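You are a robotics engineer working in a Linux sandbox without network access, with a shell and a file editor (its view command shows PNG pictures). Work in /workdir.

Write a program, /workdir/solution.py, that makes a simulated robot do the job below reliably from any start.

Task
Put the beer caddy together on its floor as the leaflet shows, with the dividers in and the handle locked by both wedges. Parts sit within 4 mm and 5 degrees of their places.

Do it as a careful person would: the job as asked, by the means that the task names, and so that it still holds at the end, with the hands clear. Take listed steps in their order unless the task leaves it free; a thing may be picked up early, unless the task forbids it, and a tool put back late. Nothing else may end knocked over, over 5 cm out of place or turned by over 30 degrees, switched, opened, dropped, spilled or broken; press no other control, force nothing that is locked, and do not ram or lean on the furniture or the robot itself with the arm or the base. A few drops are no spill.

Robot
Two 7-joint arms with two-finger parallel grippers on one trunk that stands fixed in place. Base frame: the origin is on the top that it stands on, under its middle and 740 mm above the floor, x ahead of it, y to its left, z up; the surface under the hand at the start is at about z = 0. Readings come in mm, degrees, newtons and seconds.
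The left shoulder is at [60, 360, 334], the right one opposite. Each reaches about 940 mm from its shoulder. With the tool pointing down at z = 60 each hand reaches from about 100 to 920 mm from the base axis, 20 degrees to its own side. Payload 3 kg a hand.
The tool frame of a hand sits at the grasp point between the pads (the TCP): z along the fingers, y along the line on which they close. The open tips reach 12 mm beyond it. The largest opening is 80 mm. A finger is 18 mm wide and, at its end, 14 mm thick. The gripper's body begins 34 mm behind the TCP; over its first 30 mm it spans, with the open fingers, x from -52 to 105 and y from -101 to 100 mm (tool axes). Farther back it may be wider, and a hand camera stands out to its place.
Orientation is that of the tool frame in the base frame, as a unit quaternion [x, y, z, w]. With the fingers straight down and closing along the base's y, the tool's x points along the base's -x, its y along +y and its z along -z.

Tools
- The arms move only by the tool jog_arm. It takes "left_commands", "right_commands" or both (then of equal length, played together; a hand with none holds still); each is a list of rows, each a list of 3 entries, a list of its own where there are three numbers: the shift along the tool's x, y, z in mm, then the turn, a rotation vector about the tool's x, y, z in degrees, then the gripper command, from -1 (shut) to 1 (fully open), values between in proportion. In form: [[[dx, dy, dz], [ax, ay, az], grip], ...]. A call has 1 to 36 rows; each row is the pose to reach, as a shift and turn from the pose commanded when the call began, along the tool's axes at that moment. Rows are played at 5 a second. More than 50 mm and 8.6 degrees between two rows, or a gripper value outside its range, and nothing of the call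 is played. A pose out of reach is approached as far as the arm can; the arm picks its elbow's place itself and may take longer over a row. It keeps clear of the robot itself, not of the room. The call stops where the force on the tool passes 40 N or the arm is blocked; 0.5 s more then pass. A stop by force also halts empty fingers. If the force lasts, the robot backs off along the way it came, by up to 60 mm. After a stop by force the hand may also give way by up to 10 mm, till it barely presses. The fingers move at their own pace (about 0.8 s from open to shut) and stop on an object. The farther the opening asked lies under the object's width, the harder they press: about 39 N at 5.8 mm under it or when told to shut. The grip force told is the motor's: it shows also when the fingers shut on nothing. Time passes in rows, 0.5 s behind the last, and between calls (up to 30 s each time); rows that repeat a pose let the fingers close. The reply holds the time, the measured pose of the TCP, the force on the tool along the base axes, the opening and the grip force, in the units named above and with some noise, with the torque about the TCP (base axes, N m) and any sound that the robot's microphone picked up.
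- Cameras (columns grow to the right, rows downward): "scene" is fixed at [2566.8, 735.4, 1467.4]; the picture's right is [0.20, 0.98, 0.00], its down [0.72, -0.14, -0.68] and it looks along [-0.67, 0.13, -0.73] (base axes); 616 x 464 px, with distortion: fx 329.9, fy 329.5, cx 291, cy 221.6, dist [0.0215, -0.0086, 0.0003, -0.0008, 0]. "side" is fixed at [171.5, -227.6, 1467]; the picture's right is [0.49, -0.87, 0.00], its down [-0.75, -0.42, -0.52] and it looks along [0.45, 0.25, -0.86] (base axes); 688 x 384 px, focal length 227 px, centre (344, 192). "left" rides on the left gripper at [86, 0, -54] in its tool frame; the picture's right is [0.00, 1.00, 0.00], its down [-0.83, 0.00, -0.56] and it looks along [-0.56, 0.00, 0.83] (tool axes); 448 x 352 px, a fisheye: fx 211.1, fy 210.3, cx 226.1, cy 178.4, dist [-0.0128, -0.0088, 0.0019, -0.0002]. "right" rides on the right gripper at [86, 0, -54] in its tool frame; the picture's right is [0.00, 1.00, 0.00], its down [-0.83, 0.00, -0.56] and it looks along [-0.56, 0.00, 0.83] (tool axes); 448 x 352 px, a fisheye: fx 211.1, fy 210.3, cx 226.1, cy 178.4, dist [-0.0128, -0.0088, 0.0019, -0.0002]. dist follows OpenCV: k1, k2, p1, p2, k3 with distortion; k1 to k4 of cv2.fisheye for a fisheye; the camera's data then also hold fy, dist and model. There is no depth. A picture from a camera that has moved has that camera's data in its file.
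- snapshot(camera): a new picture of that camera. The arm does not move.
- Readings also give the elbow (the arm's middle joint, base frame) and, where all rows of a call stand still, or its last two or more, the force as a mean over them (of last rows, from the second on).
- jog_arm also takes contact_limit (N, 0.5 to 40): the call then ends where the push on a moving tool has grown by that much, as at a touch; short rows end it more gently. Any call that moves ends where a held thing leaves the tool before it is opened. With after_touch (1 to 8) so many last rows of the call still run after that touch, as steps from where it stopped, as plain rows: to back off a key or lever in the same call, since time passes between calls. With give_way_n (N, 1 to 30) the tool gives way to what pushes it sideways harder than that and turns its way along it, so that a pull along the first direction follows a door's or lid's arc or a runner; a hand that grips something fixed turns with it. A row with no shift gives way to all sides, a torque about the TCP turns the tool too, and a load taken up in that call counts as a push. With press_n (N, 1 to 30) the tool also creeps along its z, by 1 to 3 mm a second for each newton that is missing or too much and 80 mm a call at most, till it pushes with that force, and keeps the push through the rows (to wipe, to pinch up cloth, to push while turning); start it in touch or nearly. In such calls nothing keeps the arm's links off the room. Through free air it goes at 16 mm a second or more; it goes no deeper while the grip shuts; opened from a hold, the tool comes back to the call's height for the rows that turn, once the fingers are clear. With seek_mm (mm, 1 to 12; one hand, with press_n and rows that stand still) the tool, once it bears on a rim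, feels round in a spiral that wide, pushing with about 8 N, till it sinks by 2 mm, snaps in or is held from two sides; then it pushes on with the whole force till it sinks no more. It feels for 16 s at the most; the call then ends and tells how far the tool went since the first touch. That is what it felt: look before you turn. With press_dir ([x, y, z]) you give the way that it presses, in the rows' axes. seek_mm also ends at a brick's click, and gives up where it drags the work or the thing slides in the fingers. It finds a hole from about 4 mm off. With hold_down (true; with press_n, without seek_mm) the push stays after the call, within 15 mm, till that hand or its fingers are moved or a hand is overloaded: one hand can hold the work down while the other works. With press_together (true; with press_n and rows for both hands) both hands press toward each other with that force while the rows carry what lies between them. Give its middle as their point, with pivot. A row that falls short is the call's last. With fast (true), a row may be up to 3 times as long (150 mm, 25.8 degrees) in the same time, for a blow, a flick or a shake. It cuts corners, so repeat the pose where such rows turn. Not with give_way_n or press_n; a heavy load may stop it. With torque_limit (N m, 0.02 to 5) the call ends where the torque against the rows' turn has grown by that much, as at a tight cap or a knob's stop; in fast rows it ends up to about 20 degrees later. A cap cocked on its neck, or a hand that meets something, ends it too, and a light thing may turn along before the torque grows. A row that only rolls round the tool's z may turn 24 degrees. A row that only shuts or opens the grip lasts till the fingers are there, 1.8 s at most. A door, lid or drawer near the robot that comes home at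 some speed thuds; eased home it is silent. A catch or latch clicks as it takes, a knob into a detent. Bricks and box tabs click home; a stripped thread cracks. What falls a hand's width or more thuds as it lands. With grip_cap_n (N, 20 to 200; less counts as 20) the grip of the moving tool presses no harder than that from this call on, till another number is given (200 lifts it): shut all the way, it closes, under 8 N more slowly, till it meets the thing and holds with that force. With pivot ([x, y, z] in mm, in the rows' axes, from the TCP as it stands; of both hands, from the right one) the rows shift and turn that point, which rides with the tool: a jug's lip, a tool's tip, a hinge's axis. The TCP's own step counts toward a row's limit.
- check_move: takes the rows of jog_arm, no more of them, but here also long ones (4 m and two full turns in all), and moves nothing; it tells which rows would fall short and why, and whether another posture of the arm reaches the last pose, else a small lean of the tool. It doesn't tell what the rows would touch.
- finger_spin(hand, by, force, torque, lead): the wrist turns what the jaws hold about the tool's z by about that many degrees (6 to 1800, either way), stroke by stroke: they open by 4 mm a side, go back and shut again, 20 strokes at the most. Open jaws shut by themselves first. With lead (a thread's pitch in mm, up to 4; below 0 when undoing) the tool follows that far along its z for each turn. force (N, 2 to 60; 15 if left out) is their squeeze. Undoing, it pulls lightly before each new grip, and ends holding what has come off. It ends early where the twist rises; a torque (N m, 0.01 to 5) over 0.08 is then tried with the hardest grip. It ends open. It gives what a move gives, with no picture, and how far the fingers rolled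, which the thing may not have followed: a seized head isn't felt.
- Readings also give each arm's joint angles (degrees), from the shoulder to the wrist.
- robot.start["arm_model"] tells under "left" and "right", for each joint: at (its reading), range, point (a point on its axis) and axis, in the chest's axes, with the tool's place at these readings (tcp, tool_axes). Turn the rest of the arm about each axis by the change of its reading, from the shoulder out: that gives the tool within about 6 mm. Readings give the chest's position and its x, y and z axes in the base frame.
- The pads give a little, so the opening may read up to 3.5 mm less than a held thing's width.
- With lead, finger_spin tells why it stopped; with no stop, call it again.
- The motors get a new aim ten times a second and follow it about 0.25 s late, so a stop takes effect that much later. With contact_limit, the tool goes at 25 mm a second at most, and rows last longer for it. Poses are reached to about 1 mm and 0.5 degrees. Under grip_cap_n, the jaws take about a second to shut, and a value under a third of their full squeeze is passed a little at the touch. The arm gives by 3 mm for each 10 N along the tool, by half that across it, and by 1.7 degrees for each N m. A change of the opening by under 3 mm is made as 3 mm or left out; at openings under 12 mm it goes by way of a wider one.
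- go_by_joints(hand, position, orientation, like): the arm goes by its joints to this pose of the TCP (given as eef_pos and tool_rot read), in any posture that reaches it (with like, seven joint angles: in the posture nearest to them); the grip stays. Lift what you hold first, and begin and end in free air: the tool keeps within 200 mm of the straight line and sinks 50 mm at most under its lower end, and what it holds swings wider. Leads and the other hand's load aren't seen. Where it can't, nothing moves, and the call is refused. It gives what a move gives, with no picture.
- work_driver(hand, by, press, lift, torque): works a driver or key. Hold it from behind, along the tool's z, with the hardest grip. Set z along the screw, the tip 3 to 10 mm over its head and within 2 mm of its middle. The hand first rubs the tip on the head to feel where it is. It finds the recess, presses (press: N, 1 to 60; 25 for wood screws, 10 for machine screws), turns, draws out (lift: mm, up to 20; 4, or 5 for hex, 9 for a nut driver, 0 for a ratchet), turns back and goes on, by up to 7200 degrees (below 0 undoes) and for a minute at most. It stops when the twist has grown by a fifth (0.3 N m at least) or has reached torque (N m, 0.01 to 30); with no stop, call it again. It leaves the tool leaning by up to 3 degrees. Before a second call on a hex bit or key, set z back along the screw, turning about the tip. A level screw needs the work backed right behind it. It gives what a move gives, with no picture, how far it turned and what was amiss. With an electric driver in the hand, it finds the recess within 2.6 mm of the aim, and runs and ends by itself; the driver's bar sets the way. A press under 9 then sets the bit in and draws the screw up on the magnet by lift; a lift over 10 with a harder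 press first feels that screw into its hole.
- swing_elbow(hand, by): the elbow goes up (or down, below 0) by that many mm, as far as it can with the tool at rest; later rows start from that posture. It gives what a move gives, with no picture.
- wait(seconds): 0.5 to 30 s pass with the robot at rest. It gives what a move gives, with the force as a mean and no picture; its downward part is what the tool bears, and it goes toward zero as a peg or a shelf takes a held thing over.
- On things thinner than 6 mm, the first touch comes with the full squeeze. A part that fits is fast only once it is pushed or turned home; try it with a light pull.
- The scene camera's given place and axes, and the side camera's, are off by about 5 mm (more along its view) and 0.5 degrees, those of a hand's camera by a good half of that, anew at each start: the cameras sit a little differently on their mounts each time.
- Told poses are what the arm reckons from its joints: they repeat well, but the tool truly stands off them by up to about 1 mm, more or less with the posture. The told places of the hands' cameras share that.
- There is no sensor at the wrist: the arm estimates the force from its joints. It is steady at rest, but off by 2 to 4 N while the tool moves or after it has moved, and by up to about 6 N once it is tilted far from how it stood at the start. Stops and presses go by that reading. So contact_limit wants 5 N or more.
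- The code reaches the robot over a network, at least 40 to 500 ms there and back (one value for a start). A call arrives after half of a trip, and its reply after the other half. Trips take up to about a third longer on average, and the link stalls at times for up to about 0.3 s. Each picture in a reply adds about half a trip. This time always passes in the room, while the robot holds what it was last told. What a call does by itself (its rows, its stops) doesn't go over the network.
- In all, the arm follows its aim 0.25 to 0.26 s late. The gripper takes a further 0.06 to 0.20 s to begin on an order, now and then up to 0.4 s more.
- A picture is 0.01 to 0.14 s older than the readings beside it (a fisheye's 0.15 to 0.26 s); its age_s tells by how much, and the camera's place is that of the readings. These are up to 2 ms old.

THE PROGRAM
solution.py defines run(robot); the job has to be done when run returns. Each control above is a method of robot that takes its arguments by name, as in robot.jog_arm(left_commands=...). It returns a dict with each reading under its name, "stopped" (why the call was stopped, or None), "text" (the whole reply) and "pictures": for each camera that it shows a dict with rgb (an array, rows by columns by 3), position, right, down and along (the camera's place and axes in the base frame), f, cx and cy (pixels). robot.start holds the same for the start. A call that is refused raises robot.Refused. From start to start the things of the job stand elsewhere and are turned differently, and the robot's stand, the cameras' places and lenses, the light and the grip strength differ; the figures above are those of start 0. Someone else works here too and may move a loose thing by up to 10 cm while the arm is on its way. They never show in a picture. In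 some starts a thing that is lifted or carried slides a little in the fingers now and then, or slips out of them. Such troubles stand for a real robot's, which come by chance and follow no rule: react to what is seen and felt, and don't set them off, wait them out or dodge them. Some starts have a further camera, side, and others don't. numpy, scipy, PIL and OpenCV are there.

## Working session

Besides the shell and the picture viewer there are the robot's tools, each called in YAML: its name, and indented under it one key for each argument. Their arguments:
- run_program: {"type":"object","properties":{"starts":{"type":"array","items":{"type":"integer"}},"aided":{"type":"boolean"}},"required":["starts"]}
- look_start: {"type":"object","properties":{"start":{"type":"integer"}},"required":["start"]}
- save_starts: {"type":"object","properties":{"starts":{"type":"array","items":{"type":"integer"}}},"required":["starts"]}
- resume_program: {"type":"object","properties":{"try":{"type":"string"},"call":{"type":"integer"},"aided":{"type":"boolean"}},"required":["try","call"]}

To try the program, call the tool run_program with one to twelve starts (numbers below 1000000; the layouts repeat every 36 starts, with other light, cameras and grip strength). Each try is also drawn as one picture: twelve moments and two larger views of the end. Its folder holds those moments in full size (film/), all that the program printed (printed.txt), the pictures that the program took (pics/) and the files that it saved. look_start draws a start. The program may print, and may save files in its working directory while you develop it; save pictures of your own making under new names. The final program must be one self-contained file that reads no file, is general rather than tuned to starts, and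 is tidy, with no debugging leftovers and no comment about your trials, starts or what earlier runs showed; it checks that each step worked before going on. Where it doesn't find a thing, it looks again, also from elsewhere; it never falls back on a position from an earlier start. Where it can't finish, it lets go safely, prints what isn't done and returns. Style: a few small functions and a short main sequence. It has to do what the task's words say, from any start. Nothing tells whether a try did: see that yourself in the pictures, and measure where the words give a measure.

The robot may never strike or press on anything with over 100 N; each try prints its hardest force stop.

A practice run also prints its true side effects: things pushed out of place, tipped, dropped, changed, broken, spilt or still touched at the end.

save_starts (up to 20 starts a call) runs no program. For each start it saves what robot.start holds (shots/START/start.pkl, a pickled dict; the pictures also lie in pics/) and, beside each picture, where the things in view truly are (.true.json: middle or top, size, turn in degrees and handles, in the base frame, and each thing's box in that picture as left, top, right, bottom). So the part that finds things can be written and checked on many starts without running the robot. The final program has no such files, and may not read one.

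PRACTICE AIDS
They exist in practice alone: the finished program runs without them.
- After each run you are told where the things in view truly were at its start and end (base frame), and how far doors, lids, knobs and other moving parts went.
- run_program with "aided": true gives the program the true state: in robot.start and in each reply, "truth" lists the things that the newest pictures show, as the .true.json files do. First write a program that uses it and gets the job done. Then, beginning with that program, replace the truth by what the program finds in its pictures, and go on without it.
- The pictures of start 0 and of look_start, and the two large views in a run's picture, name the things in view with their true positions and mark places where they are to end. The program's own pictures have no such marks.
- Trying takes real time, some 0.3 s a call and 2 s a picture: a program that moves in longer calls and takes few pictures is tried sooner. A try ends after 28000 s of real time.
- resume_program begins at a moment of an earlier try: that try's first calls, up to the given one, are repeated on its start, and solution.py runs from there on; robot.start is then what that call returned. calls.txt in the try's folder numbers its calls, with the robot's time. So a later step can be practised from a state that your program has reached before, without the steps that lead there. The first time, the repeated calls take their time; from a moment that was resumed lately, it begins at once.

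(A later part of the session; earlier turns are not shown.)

View /workdir/tmp/m.png

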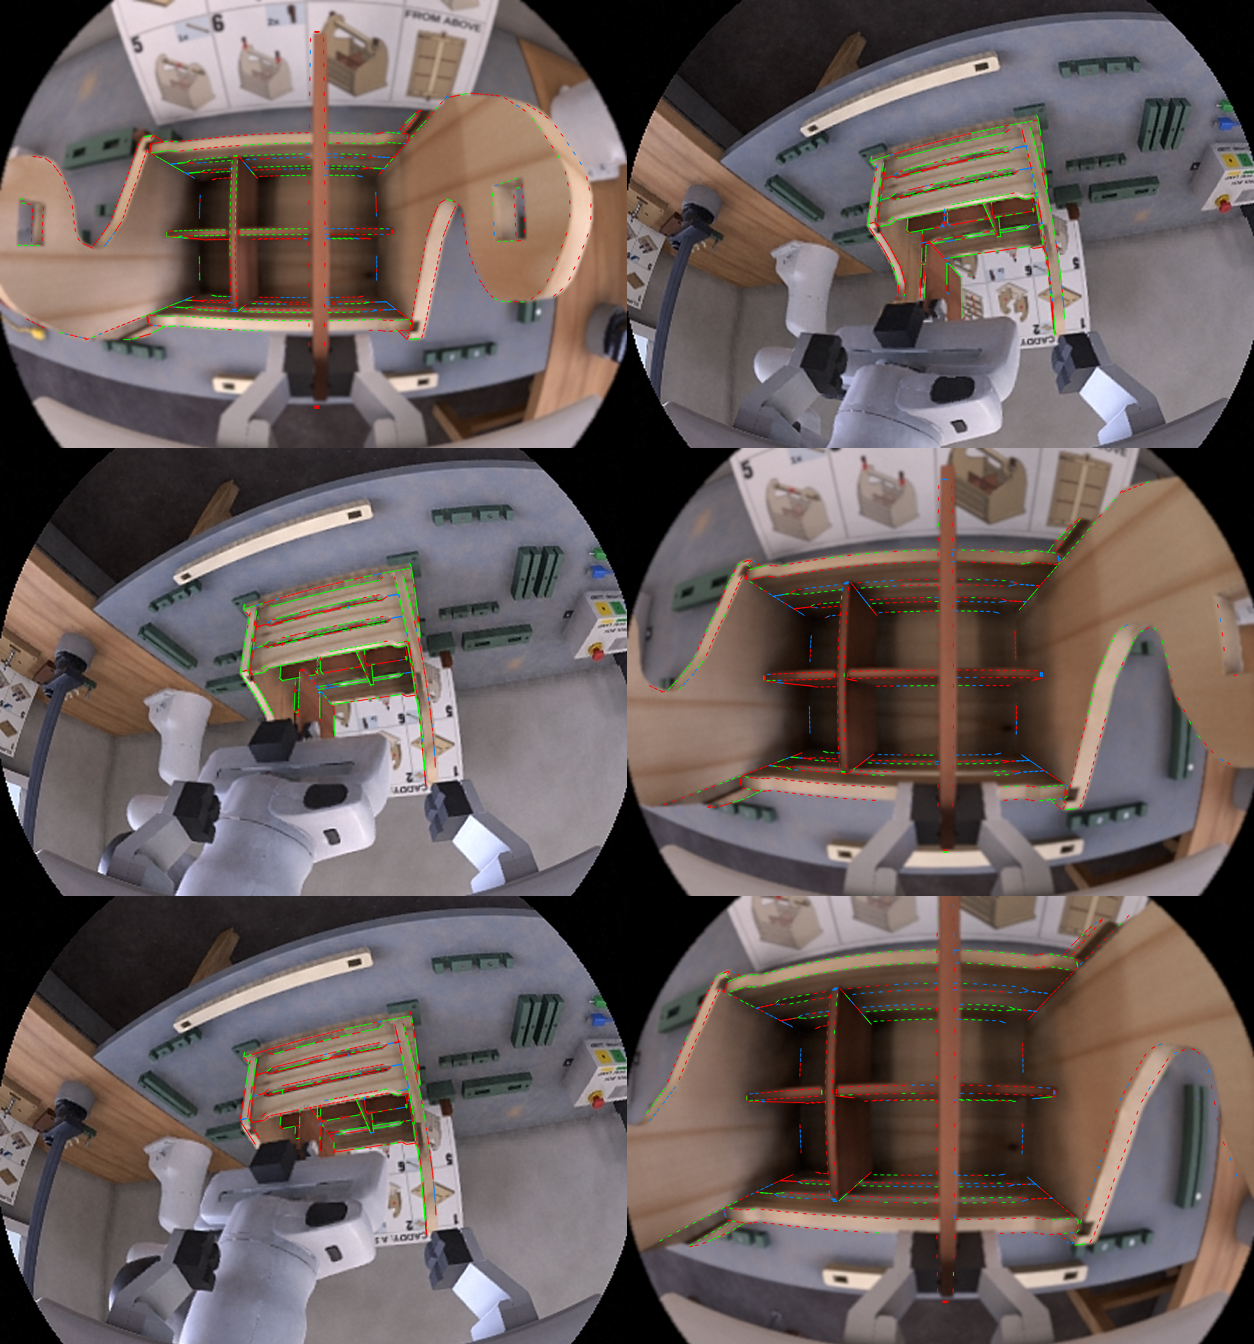

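```bash
cd /workdir && wc -l src/*.py && cat src/a_geometry.py src/b_kinematics.py
```

```text
  232 src/a_geometry.py
   83 src/b_kinematics.py
  276 src/c_vision.py
  240 src/d_arms.py
  132 src/e_plan.py
  384 src/f_job.py
   15 src/g_main.py
   48 src/x_dev.py
   49 src/x_test1.py
 1459 total
"""Builds the slotted beer caddy with two arms, in the order of its leaflet.

Parts are found and measured by fitting their outlines to the hand cameras' pictures.
One hand carries a part while the other one watches it go in. Units are mm and degrees.
"""
from collections import namedtuple
from contextlib import suppress
from functools import cache, cached_property
from itertools import product

import cv2
import numpy as np
from scipy.ndimage import distance_transform_edt, gaussian_filter, gaussian_filter1d
from scipy.sparse.csgraph import dijkstra
from scipy.spatial.distance import cdist
from scipy.spatial.transform import Rotation


class Trouble(Exception):
    """A step did not work."""


# ---------------------------------------------------------------- poses (4 x 4 matrices)

def frame(x=0.0, y=0.0, z=0.0, rx=0.0, ry=0.0, rz=0.0):
    """A shift, then turns about z, y and x; arrays give a stack of poses."""
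    values = np.stack(np.broadcast_arrays(x, y, z, rx, ry, rz), -1).astype(float)
    return rigid(Rotation.from_euler("xyz", values[..., 3:], degrees=True).as_matrix(), values[..., :3])


def rigid(axes, place):
    pose = np.zeros(np.shape(place)[:-1] + (4, 4))
    pose[..., :3, :3], pose[..., :3, 3], pose[..., 3, 3] = axes, place, 1
    return pose


def from_step(step):
    """The pose for a shift and a rotation vector."""
    step = np.array(step, float)
    return rigid(Rotation.from_rotvec(step[..., 3:], degrees=True).as_matrix(), step[..., :3])


def to_step(start, end):
    """The shift and rotation vector from one pose to another, in the axes of the first."""
    change = inv(start) @ end
    turn = Rotation.from_matrix(change[..., :3, :3]).as_rotvec(degrees=True)
    return np.concatenate([change[..., :3, 3], turn], -1)


def apart(start, end):
    """The distance and the angle between poses."""
    step = to_step(start, end)
    return norm(step[..., :3]), norm(step[..., 3:])


def between(start, end, mm, degrees):
    """Poses on the straight way to end, at most that far from each other."""
    distance, angle = apart(start, end)
    count = int(max(1, np.ceil(distance / mm), np.ceil(angle / degrees)))
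    return start @ from_step(np.arange(1, count + 1)[:, None] / count * to_step(start, end))


def combinations(*values):
    """Every combination of the values, as one array for each."""
    return np.array(list(product(*values))).T


def inv(pose):
    return np.linalg.inv(pose)


def norm(vectors):
    return np.linalg.norm(vectors, axis=-1)


def unit(vectors):
    return vectors / (norm(vectors)[..., None] + 1e-12)


def turned(pose, vectors):
    return vectors @ np.swapaxes(pose[..., :3, :3], -1, -2)


def placed(pose, points):
    return turned(pose, points) + pose[..., None, :3, 3]


# ---------------------------------------------------------------- shapes

class Shape:
    """A board: a counter-clockwise outline, drawn out along one axis, with holes and grooves."""
    CELL, RIM, GROOVE, EASED = 0.25, 12, 6, 0.22

    def __init__(self, outline, thickness, axis=1, holes=(), grooves=()):
        self.outline, self.half = np.array(outline, float), thickness / 2
        self.holes = [np.array(hole, float)[::-1] for hole in holes]
        self.grooves = [np.array(groove, float)[::-1] for groove in grooves]
        self.axes = np.eye(3)[[k for k in range(3) if k != axis] + [axis]]
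        self.low = np.r_[self.outline.min(0), -self.half] @ self.axes
        self.high = np.r_[self.outline.max(0), self.half] @ self.axes
        self.corner = self.outline.min(0) - self.RIM
        self.solid_map = self.distance_map([self.outline] + self.holes)
        self.groove_map = self.distance_map(self.grooves) if grooves else None
        self.points, self.along, self.face, self.side, self.across = self.edge_samples()
        self.core = self.points - 4 * self.side - 2 * self.face
        self.skin = self.skin_samples()
        self.twins = np.array([turn for turn in frame(rx=[0, 0, 180, 180], rz=[0, 180, 0, 180]) if self.alike(turn)])

    def alike(self, turn):
        return self.distance(placed(turn, self.points)).max() < 1

    def distance_map(self, polygons):
        size = ((np.ptp(self.outline, axis=0) + 2 * self.RIM) / self.CELL).astype(int)
        mask = np.zeros(size[::-1], np.uint8)
        cv2.fillPoly(mask, [np.round((p - self.corner) / self.CELL).astype(np.int32) for p in polygons], 1)
        outside, inside = (cv2.distanceTransform(m, cv2.DIST_L2, 5) for m in (1 - mask, mask))
        return (outside - np.maximum(inside - 1, 0)) * self.CELL

    def distance(self, points):
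        """Signed distance from the surface, below zero inside."""
        local = points @ self.axes.T
        cell = (local[..., :2] - self.corner) / self.CELL
        within = np.clip(cell, 0, np.array(self.solid_map.shape[::-1]) - 1)
        column, row = np.moveaxis(np.round(within).astype(int), -1, 0)
        flat = self.solid_map[row, column] + norm(cell - within) * self.CELL
        deep = np.abs(local[..., 2]) - self.half
        distance = np.where((flat > 0) & (deep > 0), np.hypot(flat, deep), np.maximum(flat, deep))
        if self.groove_map is None:
            return distance
        return np.maximum(distance, np.minimum(-self.groove_map[row, column], local[..., 2] - self.half + self.GROOVE))

    def edge_samples(self):
        """Points on the convex edges: direction, both faces' normals and the way across the narrow face."""
        rings = [(p, (1, -1), 2 * self.half) for p in [self.outline] + self.holes]
        rings += [(p, (1,), self.GROOVE) for p in self.grooves]
        up, rows = np.array([0, 0, 1.0]), []
        for polygon, signs, depth in rings:
            corners = np.c_[polygon, np.zeros(len(polygon))]
            for before, a, b in zip(np.roll(corners, 1, 0), corners, np.roll(corners, -1, 0)):
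                along, last = unit(b - a), unit(a - before)
                out, count = np.cross(along, up), int(round(norm(b - a) ** 0.8 / 2.2 - 0.6))
                for k, sign in product(range(count), signs):
                    point = a + (b - a) * (k + 0.75) / (count + 0.5) + sign * self.half * up
                    rows.append((point, along, sign * up, out, -sign * depth * up))
                if np.cross(last, along)[2] > 0.6 and len(signs) == 2:
                    rows += [(a + k * (self.half - 2) * up, up, np.cross(last, up), out, 0 * up) for k in (-0.6, -0.2, 0.2, 0.6)]
        rows = np.array(rows) @ self.axes
        rows[:, 0] -= self.EASED * (rows[:, 2] + rows[:, 3])
        real = self.distance(rows[:, 0] - 0.5 * (rows[:, 2] + rows[:, 3])) < 0
        return rows[real].transpose(1, 0, 2)

    def skin_samples(self):
        """Points all over the surface, about 11 mm apart."""
        rim = np.concatenate([np.linspace(a, b, int(norm(b - a) / 11) + 1, endpoint=False)
                              for a, b in zip(self.outline, np.roll(self.outline, -1, 0))])
        grid = combinations(*map(np.arange, self.outline.min(0), self.outline.max(0), (16, 16))).T
        grid = grid[self.distance(grid @ self.axes[:2]) < -2]
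        layers = [(rim, level) for level in np.linspace(-self.half, self.half, int(self.half / 6.5) + 2)]
        layers += [(grid, -self.half), (grid, self.half)]
        return np.concatenate([flat @ self.axes[:2] + level * self.axes[2] for flat, level in layers])


def box(u0, u1, v0, v1, bevel=0.0):
    if not bevel:
        return [(u0, v0), (u1, v0), (u1, v1), (u0, v1)]
    return [(u0, v0 + bevel), (u0 + bevel, v0), (u1 - bevel, v0), (u1, v0 + bevel),
            (u1, v1 - bevel), (u1 - bevel, v1), (u0 + bevel, v1), (u0, v1 - bevel)]


def mirrored(half):
    """A whole outline from its right half, listed from the bottom up."""
    return list(half) + [(-u, v) for u, v in half[::-1]]


FLOOR = Shape(box(-128, 128, -83, 83), 18, axis=2, grooves=[box(-97.9, 97.9, -2.9, 2.9)],
              holes=[box(u - 6.4, u + 6.4, v - 15.4, v + 15.4) for u in (-108, 108) for v in (-36, 36)])
PANEL = Shape([(-83, -125), (-51, -125), (-51, -140), (-49, -142), (-23, -142), (-21, -140), (-21, -125),
               (21, -125), (21, -140), (23, -142), (49, -142), (51, -140), (51, -125), (83, -125),
               (83, -10), (79.8, 20), (66.5, 68), (56.5, 93), (43.2, 116.5), (30.5, 129.5), (10, 141), (2, 142),
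               (-7, 141), (-25.5, 130), (-31, 122), (-33.5, 104), (-32, 97), (-26, 87), (-14, 77), (5, 72), (9, 67),
               (12.3, 55), (11.3, 45), (4, 35.5), (-7, 24), (-39, 8.2), (-78, -5.8), (-83, -9)], 12,
              holes=[box(-10.5, 10.5, 100, 119)], grooves=[box(u - 5, u + 5, -150, 150) for u in (-71.5, 71.5)])
SLAT = Shape(mirrored([(79.5, -14), (86.5, -19), (105, -19), (107.3, -16.5),
                       (107.3, 16.5), (105, 19), (86.5, 19), (79.5, 14)]), 9)
LONG = Shape(mirrored([(95.5, -48), (97.5, -46), (97.5, 46), (95.5, 48), (38.5, 48), (36.9, 46), (36.9, 3),
                       (31.1, 3), (31.1, 46), (29.5, 48)]), 5)
SHORT = Shape(mirrored([(2.9, 0), (2.9, -43), (4.5, -45), (64, -45), (66, -43), (66, 43), (64, 45)]), 5)
HANDLE = Shape(box(-140.8, 140.8, -10, 10, 3.5), 18, axis=2, holes=[box(u - 7.8, u + 7.8, -4.5, 4.5) for u in (-120.8, 120.8)])
WEDGE = Shape([(-10.5, -31), (-9.5, -32), (-3.6, -32), (2.6, -0.3), (10.5, -0.3), (10.5, 27.3), (5.8, 32), (-10.5, 32)], 8)
LEAFLET = Shape(box(-210, 210, -148.5, 148.5), 3)
LEAFLET.core = np.array([(153, 0, 40), (70, 0, 45), (-35, 0, 40), (-150, 0, 45), (-55, 0, -90), (-153, 0, -85)])

FINGER = Shape([(0, -8), (10, -22), (10, -36), (27, -36), (27, -20), (15, 0), (14, 12), (0, 12)], 20, axis=0)
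PALM = Shape([(-31, -108), (31, -108), (26, -70), (21, -40), (17, -34), (-17, -34), (-21, -40), (-26, -70)], 204)
BLOCK = Shape(box(-53, -20, -84, -42), 38)
WRIST = Shape(box(-50, 50, -250, -108), 100)
CAMERA = Shape([(30, -98), (92, -85), (111, -67), (98, -48), (79, -58), (76, -70), (30, -88)], 26)


class Body:
    """A shape at a pose in the base frame."""

    def __init__(self, shape, pose):
        self.shape, self.pose = shape, pose

    @property
    def place(self):
        return self.pose[:3, 3]

    @property
    def skin(self):
        return placed(self.pose, self.shape.skin)

    def distance(self, points):
        return self.shape.distance((points - self.place) @ self.pose[:3, :3])

    def hides(self, eye, points, margin):
        """Which of the points cannot be seen from the eye because of this body."""
        start = (points - self.place) @ self.pose[:3, :3]
        way = (eye - points) @ self.pose[:3, :3] + 1e-9
        a, b = (self.shape.low - margin - start) / way, (self.shape.high + margin - start) / way
        enter, leave = np.minimum(a, b).max(1).clip(0), np.maximum(a, b).min(1).clip(None, 1)
        hidden = enter < leave
        steps = np.linspace(enter[hidden], leave[hidden], 22)[1:-1, :, None]
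        hidden[hidden] = (self.shape.distance(start[hidden] + steps * way[hidden]) < margin).any(0)
        return hidden


def hand_bodies(tool, opening):
    fingers = [Body(FINGER, tool @ frame(rz=turn) @ frame(y=opening / 2)) for turn in (0, 180)]
    return fingers + [Body(shape, tool) for shape in (PALM, BLOCK, CAMERA)]


# ---------------------------------------------------------------- kinematics

class Chain:
    """One arm's joints, from the model that the robot tells."""

    def __init__(self, start, side):
        model = start["arm_model"][side]
        chest = rigid(np.array(start["chest axes"]).T, start["chest position"])
        self.at = np.array(model["at"])
        self.low, self.high = np.array(model["range"]).T
        self.points = placed(chest, np.array(model["point"]))
        self.axes = unit(turned(chest, np.array(model["axis"])))
        axes = Rotation.from_matrix(np.array(model["tool_axes"]).T).as_matrix()
        self.tool = chest @ rigid(axes, model["tcp"])
        self.shoulder, self.mirror = self.points[0], np.sign(self.axes[0, 2])
        self.low[3] = STRETCHED

    def forward(self, joints):
        """Tool poses, joint points and joint axes for rows of joint angles."""
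        pose, points, axes = np.tile(np.eye(4), (len(joints), 1, 1)), [], []
        for point, axis, change in zip(self.points, self.axes, (joints - self.at).T):
            points.append(pose[:, :3, :3] @ point + pose[:, :3, 3])
            axes.append(pose[:, :3, :3] @ axis)
            turn = Rotation.from_rotvec(change[:, None] * axis, degrees=True).as_matrix()
            pose = pose @ rigid(turn, point - turn @ point)
        return pose @ self.tool, np.stack(points, 1), np.stack(axes, 1)

    def solve(self, tools, seeds, spare=5):
        """Joint angles near the seeds that give the tool poses, and where that worked."""
        joints = np.array(np.broadcast_to(seeds, (len(tools), 7)), float)
        open_rows = np.arange(len(tools))
        for _ in range(40):
            tool, points, axes = self.forward(joints[open_rows])
            turn = Rotation.from_matrix(tools[open_rows, :3, :3] @ tool[:, :3, :3].transpose(0, 2, 1)).as_rotvec()
            error = np.c_[(tools[open_rows, :3, 3] - tool[:, :3, 3]) / 300, turn]
            rates = np.concatenate([np.cross(axes, tool[:, None, :3, 3] - points) / 300, axes], 2)
            rates *= np.where(self.spare(joints[open_rows]) > spare + 0.01, 1, 0.2)[..., None]
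            gain = np.linalg.solve(rates.transpose(0, 2, 1) @ rates + 5e-4 * np.eye(6), error[..., None])
            step = np.degrees(rates @ gain)[..., 0]
            step *= np.minimum(1, 25 / (np.abs(step).max(1, keepdims=True) + 1e-9))
            joints[open_rows] = np.clip(joints[open_rows] + step, self.low + spare, self.high - spare)
            open_rows = open_rows[norm(error) > 1e-3]
            if not len(open_rows):
                break
        return joints, ~np.isin(np.arange(len(tools)), open_rows)

    def spare(self, joints):
        return np.minimum(joints - self.low, self.high - joints)

    def postures(self, tools, swings=(0,)):
        """Elbow-up postures for the tool poses: the poses' numbers and the joint angles."""
        wrist = tools[:, :3, 3] - 207 * tools[:, :3, 2] - self.shoulder
        heading = np.degrees(np.arctan2(wrist[:, 1], wrist[:, 0]))
        index, swing, roll = np.reshape(np.meshgrid(np.arange(len(tools)), swings, (-140, 40)), (3, -1))
        seeds = np.tile([0.0, 15, 0, 100, 0, 70, 0], (len(index), 1))
        seeds[:, 0], seeds[:, 2], seeds[:, 6] = self.mirror * (heading[index] + swing), -self.mirror * swing, roll
        joints, solved = self.solve(tools[index], seeds)
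        return index[solved], joints[solved]

    def strain(self, joints):
        """How awkward postures are: near the joints' ends or with a twisted arm."""
        return (np.clip(1 - self.spare(joints) / 30, 0, 1) ** 2).sum(1) + ((joints[:, [2, 4]] / 120) ** 2).sum(1)

    def balls(self, joints):
        """Centres and radii of balls that cover the arm from the shoulder to the hand."""
        tool, points, axes = self.forward(joints)
        elbow, wrist, bulge = points[:, 3], points[:, 5], self.mirror * axes[:, 5]
        back = axes[:, 4] * np.sign(((elbow - wrist) * axes[:, 4]).sum(1, keepdims=True))
        balls = [(wrist + a * back + b * bulge, r) for a, b, r in FOREARM]
        balls += [(elbow + b * axes[:, 3], 62) for b in (-45, 45)]
        balls += [(self.shoulder + b * axes[:, 1], 60) for b in (-70, 0, 70)]
        balls += [(self.shoulder + k * (points[:, 2] - self.shoulder), 68) for k in (0.3, 0.6, 0.9)]
        balls += [(tool[:, :3] @ (*centre, 1), r) for *centre, r in FLANGE]
        return np.stack([centre for centre, _ in balls], 1), np.array([r for _, r in balls])


STRETCHED = 30
FOREARM = [(0, -14, 52), (0, 20, 52), (0, 52, 53), (0, 80, 53), (45, 70, 52), (90, 58, 52), (140, 40, 54),
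           (190, 15, 56), (250, 0, 58), (320, 0, 58), (384, 0, 58)]
FLANGE = [(0, 0, -h, 46) for h in (128, 155, 185, 215, 250)] + [(0, y, -124, 27) for y in (-68, 68)]

SWEEP = np.array([12, 12, 10, 8, 5, 6, 3])
```

```bash
cd /workdir && cat src/c_vision.py
```

```text
# ---------------------------------------------------------------- pictures

DARK = (LONG, SHORT, WEDGE)
FLIP = frame(rz=180)
LOOK_ALIKE = frame(0, [4, -4, 0, 0, 0], [0, 0, 4, -4, 0], rz=[0, 0, 0, 0, 180])


class Mount:
    """How a hand camera sits off its told place."""

    def __init__(self):
        self.pose = np.eye(4)


class View:
    """A fisheye picture, with the hands as they stood when it was taken."""
    STEP = 0.25

    def __init__(self, picture, mount, hands):
        axes = Rotation.from_matrix(np.array([picture[key] for key in ("right", "down", "along")]).T)
        self.pose, self.mount = rigid(axes.as_matrix(), picture["position"]), mount
        self.told = self.pose
        self.hands = [body for body in hands if body.distance(self.pose[:3, 3]) > 8]
        self.focal, self.centre = np.array([picture["f"], picture["fy"]]), np.array([picture["cx"], picture["cy"]])
        self.bend = np.r_[1, picture["dist"]][::-1]
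        self.image = (picture["rgb"].astype(np.float32) / 255) ** 2

    @property
    def camera(self):
        return self.pose @ self.mount.pose

    def project(self, points):
        local = (points - self.camera[:3, 3]) @ self.camera[:3, :3]
        off = np.hypot(local[..., :1], local[..., 1:2]) + 1e-9
        angle = np.minimum(np.arctan2(off, local[..., 2:]), 1.5)
        return self.centre + self.focal * local[..., :2] * (angle * np.polyval(self.bend, angle ** 2) / off)

    def shows(self, pixels):
        size = np.array(self.image.shape[1::-1])
        return ((pixels > 4) & (pixels < size - 5)).all(-1) & (norm(pixels - size / 2) < size[0] / 2 - 12)

    def sees(self, points, others):
        seen = self.shows(self.project(points))
        for body, margin in [(body, 1.5) for body in self.hands] + [(body, -0.2) for body in others]:
            seen[seen] = ~body.hides(self.camera[:3, 3], points[seen], margin)
        return seen

    def edges(self, body, scene):
        """The numbers of the body's edge points that are in sight."""
        shape, eye = body.shape, self.camera[:3, 3]
        points = placed(body.pose, shape.points)
        sight = unit(eye - points)
        face, side = ((turned(body.pose, normals) * sight).sum(1) for normals in (shape.face, shape.side))
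        pixels, across = self.crossings(points, turned(body.pose, shape.along))
        width = np.abs(((self.project(placed(body.pose, shape.points + shape.across)) - pixels) * across).sum(1))
        seen = (np.maximum(face, side) > 0) & ((np.minimum(face, side) < 0) | (width > 3) | (width == 0))
        seen &= (np.hypot(face, side) > 0.3) & above_rack(points)
        lifted = points + 0.6 * turned(body.pose, shape.face + shape.side)
        seen[seen] = self.sees(lifted[seen], {*scene, body})
        return np.flatnonzero(seen)

    def crossings(self, points, along):
        """The pixels of edge points, and the directions across the edges there."""
        pixels = self.project(points)
        return pixels, unit(self.project(points + 0.1 * along) - pixels)[..., ::-1] * (1, -1)

    def measure(self, body, index, reach):
        """Edge points, how moving them moves their pixels, how far off the picture's edges lie and how sharp they are."""
        points = placed(body.pose, body.shape.points[index])
        pixels, across = self.crossings(points, turned(body.pose, body.shape.along[index]))
        steps = np.arange(-2 * reach - 2, 2 * reach + 2.01, self.STEP)
        line = pixels[:, None] + steps[:, None] * across[:, None]
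        strips = [(line + k * across[:, None, ::-1] * (1, -1)).astype(np.float32) for k in (-1.5, -0.5, 0.5, 1.5)]
        profile = np.mean([cv2.remap(self.image, strip, None, cv2.INTER_LINEAR) for strip in strips], 0)
        slope = norm(gaussian_filter1d(profile, 0.6 / self.STEP, axis=1, order=1, mode="nearest")) / self.STEP
        level = np.sqrt(gaussian_filter1d(norm(profile), 1 / self.STEP, axis=1, mode="nearest") + 1e-3)
        sharp = slope / (2 * level * (level + 0.25))
        before, here, after = slope[:, :-2], slope[:, 1:-1], slope[:, 2:]
        merit = ((here > before) & (here >= after)) * sharp[:, 1:-1] / (1 + (steps[1:-1] / reach) ** 2) ** 2
        best = np.arange(len(points)), merit.argmax(1)
        fraction = (after - before)[best] / (2 * np.maximum((2 * here - before - after)[best], 1e-6))
        rates = np.stack([((self.project(points + 0.1 * axis) - pixels) * across).sum(1) for axis in np.eye(3)], 1) / 0.1
        return points, rates, steps[1:-1][best[1]] + fraction.clip(-1, 1) * self.STEP, sharp[:, 1:-1][best]

    @cached_property
    def covered(self):
        """The pixels that show a hand or nothing."""
        mask = (~self.shows(np.mgrid[:self.image.shape[1], :self.image.shape[0]].T)).astype(np.uint8, order="C")
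        for pixels in (self.project(body.skin) for body in self.hands):
            if self.shows(pixels).any():
                cv2.fillConvexPoly(mask, cv2.convexHull(pixels[self.shows(pixels)].astype(np.int32)), 1)
        return cv2.dilate(mask, np.ones((5, 5))) > 0

    @cached_property
    def off_wood(self):
        """Per pixel: the angle to the nearest colour of any wood, and of dark red wood."""
        red, green, blue = np.moveaxis(np.log(cv2.GaussianBlur(self.image, (0, 0), 0.8) + 0.004) / 2, -1, 0)
        grey = ~self.covered & (red - blue <= np.percentile((red - blue)[~self.covered], 15))
        ruddy, yellow = (tint - np.median(tint[grey]) for tint in (red - green, green - blue))
        warm = (ruddy + yellow > 0.2 - 0.1 * np.exp(2 * red)) & (ruddy > 0)
        masks = (warm | (red > -0.05), warm & (ruddy > 0.1 + 0.45 * yellow))
        return [cv2.distanceTransform(cv2.medianBlur(np.uint8(~mask), 3), cv2.DIST_L2, 3) / self.focal[0] for mask in masks]

    @cached_property
    def grain(self):
        """Per pixel: how clear an edge runs there and its doubled direction, as a complex number."""
        colour = np.log(cv2.GaussianBlur(self.image, (0, 0), 0.8) + 0.02) / 2
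        slope = np.gradient(colour, axis=1) + 1j * np.gradient(colour, axis=0)
        tensor = gaussian_filter((slope ** 2).mean(2), 1.2)
        return tensor / np.sqrt(np.abs(tensor) * (np.abs(tensor) + 0.07 ** 2) + 1e-12) * ~self.covered

    def at(self, layer, pixels):
        column, row = np.moveaxis(np.clip(pixels + 0.5, 0, np.array(layer.shape[1::-1]) - 1).astype(int), -1, 0)
        return layer[row, column]


def above_rack(points):
    """Which of a part's points are too high to be hidden by a rack on the table."""
    heights = points[:, 2]
    return (heights > min(heights.max() / 2, 33)) | (heights.min() > 10)


def thinned(items, count):
    return items[np.random.default_rng(0).permutation(len(items))[:count]]


def leverage(pose, points, rates):
    """How the pixels move with a shift and turn of the pose that carries the points."""
    return np.c_[rates @ pose[:3, :3], np.radians(np.cross(points - pose[:3, 3], rates)) @ pose[:3, :3]]


def fit(views, bodies, scene, loose, reaches=(3, 2, 1.5, 1, 1)):
    """Shifts the loose bodies, views and mounts, each within its six spreads, till the outlines match the pictures."""
    sights = [(view, body, index) for view, body in product(views, bodies) if len(index := view.edges(body, scene))]
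    first, spread = np.array([thing.pose for thing in loose]), np.concatenate(list(loose.values()))
    columns = {thing: slice(6 * k, 6 * k + 6) for k, thing in enumerate(loose)}
    for reach in reaches if sights else ():
        rows = []
        for view, body, index in sights:
            points, rates, offsets, sharp = view.measure(body, index, reach)
            block = np.zeros((len(index), len(spread)))
            for thing, pose, sign in ((body, body.pose, 1), (view, view.pose, -1), (view.mount, view.camera, -1)):
                if thing in loose:
                    block[:, columns[thing]] = sign * leverage(pose, points, rates)
            rows.append((block, offsets, np.clip(sharp / 0.12, 0, 1) ** 2 / 0.3))
        block, offsets, trust = (np.concatenate(part) for part in zip(*rows))
        moved, step = to_step(first, np.array([thing.pose for thing in loose])).ravel(), np.zeros(len(spread))
        for scale in (reach, 0.6 * reach, 0.4 * reach, 0.4 * reach):
            weighted = block.T * trust / (1 + ((offsets - block @ step) / scale) ** 2) ** 1.5
            step = np.linalg.solve(weighted @ block + np.diag(spread ** -2.0), weighted @ offsets - moved / spread ** 2)
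        for thing in loose:
            thing.pose = thing.pose @ from_step(step[columns[thing]])


def readings(body, views, scene):
    """What the views measure along the body's outline, in one array for each quantity."""
    found = [view.measure(body, index, 1) for view in views if len(index := view.edges(body, scene))]
    return [np.concatenate(part) for part in zip((np.zeros((0, 3)), np.zeros((0, 3)), [], []), *found)]


def support(body, views, scene):
    """The share of the body's outline that the pictures bear out."""
    _, _, offsets, sharp = readings(body, views, scene)
    return ((np.abs(offsets) < 0.8) & (sharp > 0.035)).sum() / (len(sharp) + 6)


def settle_on(body, poses, views, scene):
    """Gives the body the pose of a row that the pictures bear out best, in doubt the first; edges count by how far they move."""
    change = poses[-1] @ inv(poses[0]) - np.eye(4)
    change /= norm(placed(change, body.skin)).max()
    scores = -0.25 * norm(placed(poses - poses[0], body.shape.skin)).max(1).clip(0, 10)
    for k, pose in enumerate(poses):
        points, rates, offsets, sharp = readings(Body(body.shape, pose), views, set(scene) - {body})
        scores[k] += (placed(change, points) * unit(rates)).sum(1) ** 2 @ (np.exp(-offsets ** 2) * np.minimum(sharp / 0.1, 1) - 0.2)
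    body.pose = poses[scores.argmax()]


def likeness(shape, poses, views, index):
    """For many poses: how well the edge points of these numbers fall on edges of the pictures."""
    points = placed(poses, shape.points[index])
    total, count = np.zeros(len(poses)), np.full(len(poses), len(index) / 2)
    for view in views:
        face, side = ((turned(poses, normals[index]) * (view.camera[:3, 3] - points)).sum(2) > 0
                      for normals in (shape.face, shape.side))
        pixels, across = view.crossings(points, turned(poses, shape.along[index]))
        seen = (face != side) & ~view.at(view.covered, pixels)
        total += (seen * (view.at(view.grain, pixels) * (across @ (1, -1j)) ** 2).real.clip(0) ** 2).sum(1)
        count += seen.sum(1)
    return total / count


class Search:
    """Looks for parts that rest on the table, so far along x and y from a centre."""
    CELL = 4

    def __init__(self, views, centre, reach):
        steps = [np.arange(-half - 180, half + 181, self.CELL) for half in reach]
        grid = np.stack(np.meshgrid(*steps, [0], indexing="ij"), -1)[:, :, 0]
        self.views, self.area, self.grid = views, (np.abs(grid[..., :2]) < reach).all(2), grid + (*centre[:2], 0)

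    @cache
    def wood(self, level, dark):
        """For a layer of space: 1 where it looks like wood from all sides, -1 where it doesn't, 0 where unseen."""
        points, votes = self.grid + (0, 0, level * self.CELL), 0
        for view in self.views:
            pixels = view.project(points)
            near = [view.at(off, pixels) * norm(points - view.camera[:3, 3]) < self.CELL for off in view.off_wood]
            votes += np.select([near[dark], near[0]], [1, -1.2], -3.5) * ~view.at(view.covered, pixels)
        return np.sign(votes).astype(np.int8)

    def places(self, shape, stance):
        """Poses at which the shape covers only wood colour, with other colours nearby."""
        core, found, dark = placed(stance, shape.core), [], shape in DARK
        core = thinned(core[above_rack(core)], 24)
        layer = self.wood(round(core[:, 2].min() / self.CELL), dark)
        near = [distance_transform_edt(layer != kind) * self.CELL < 20 + np.ptp(core[:, 0]) / 2 for kind in (1, -1)]
        spots = np.argwhere(self.area & near[0] & near[1])
        span = 180 if shape.alike(inv(stance) @ frame(rz=180) @ stance) else 360
        for yaw in np.arange(0, span, min(15, 300 // norm(core[:, :2]).max() + 1)):
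            left, unseen = spots, np.zeros(len(spots))
            for i, j, level in np.round(placed(frame(rz=yaw), core) / self.CELL).astype(int):
                unseen += np.array([1, 0, 9])[self.wood(level, dark)[left[:, 0] + i, left[:, 1] + j]]
                left, unseen = left[unseen < 9], unseen[unseen < 9]
            found += list(frame(*self.grid[tuple(left.T)].T, rz=yaw) @ stance) if len(left) else []
        return np.reshape(found, (-1, 4, 4))

    def find(self, shape, stances, scene, count):
        poses = ranked(shape, np.concatenate([self.places(shape, stance) for stance in stances]), self.views, 16)
        found = []
        while len(found) < count:
            for body in found[-1:] or scene:
                poses = poses[clear_of(body, shape, poses, 24 if shape is WEDGE else 8)]
            body = best_match(shape, poses[:600], self.views, scene + found, resting(shape), LOOK_ALIKE)
            if not body:
                break
            found.append(body)
        return found


def resting(shape):
    """How far a thing on the table may be off a pose that is nearly right."""
    return (5, 5, 3, 2, 1, 4) if shape in (LEAFLET, PANEL) else (5, 5, 1, 0.05, 0.05, 4)


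def clear_of(body, shape, poses, margin):
    """At which poses the shape does not share its room with the body."""
    return (body.distance(placed(poses, thinned(shape.core, 16))) < margin).sum(1) < 3


def ranked(shape, poses, views, count):
    """The poses, the likeliest first, judged by so many edge points."""
    if not len(poses):
        return poses
    index = thinned(np.flatnonzero(above_rack(placed(poses[0], shape.points))), count)
    scores = [likeness(shape, some, views, index) for some in np.array_split(poses, len(poses) // 1000 + 1)]
    return poses[np.argsort(-np.concatenate(scores))]


def best_match(shape, poses, views, scene, spread, changes=(), least=0.5):
    """The body that the pictures bear out best, fitted from the likeliest poses and with those changes, or None."""
    def attempt(pose, reaches):
        body = Body(shape, pose)
        fit(views, [body], scene, {body: spread}, reaches)
        shares[body] = support(body, views, scene) * all(clear_of(other, shape, body.pose[None], 0) for other in scene)

    poses, shares = ranked(shape, poses, views, 80), {None: least}
    while len(poses) and len(shares) < 6 and max(shares.values()) < 0.8:
        attempt(poses[0], (3, 2, 1.5, 1))
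        poses = poses[Body(shape, poses[0]).distance(placed(poses, thinned(shape.skin, 40))).max(1) > 7]
    if body := max(shares, key=shares.get):
        for change in changes:
            attempt(body.pose @ change, (1.5, 1, 1))
    print(np.sort(list(shares.values())[1:])[::-1][:3].round(2).tolist(), end=' ')
    return max(shares, key=shares.get)
```

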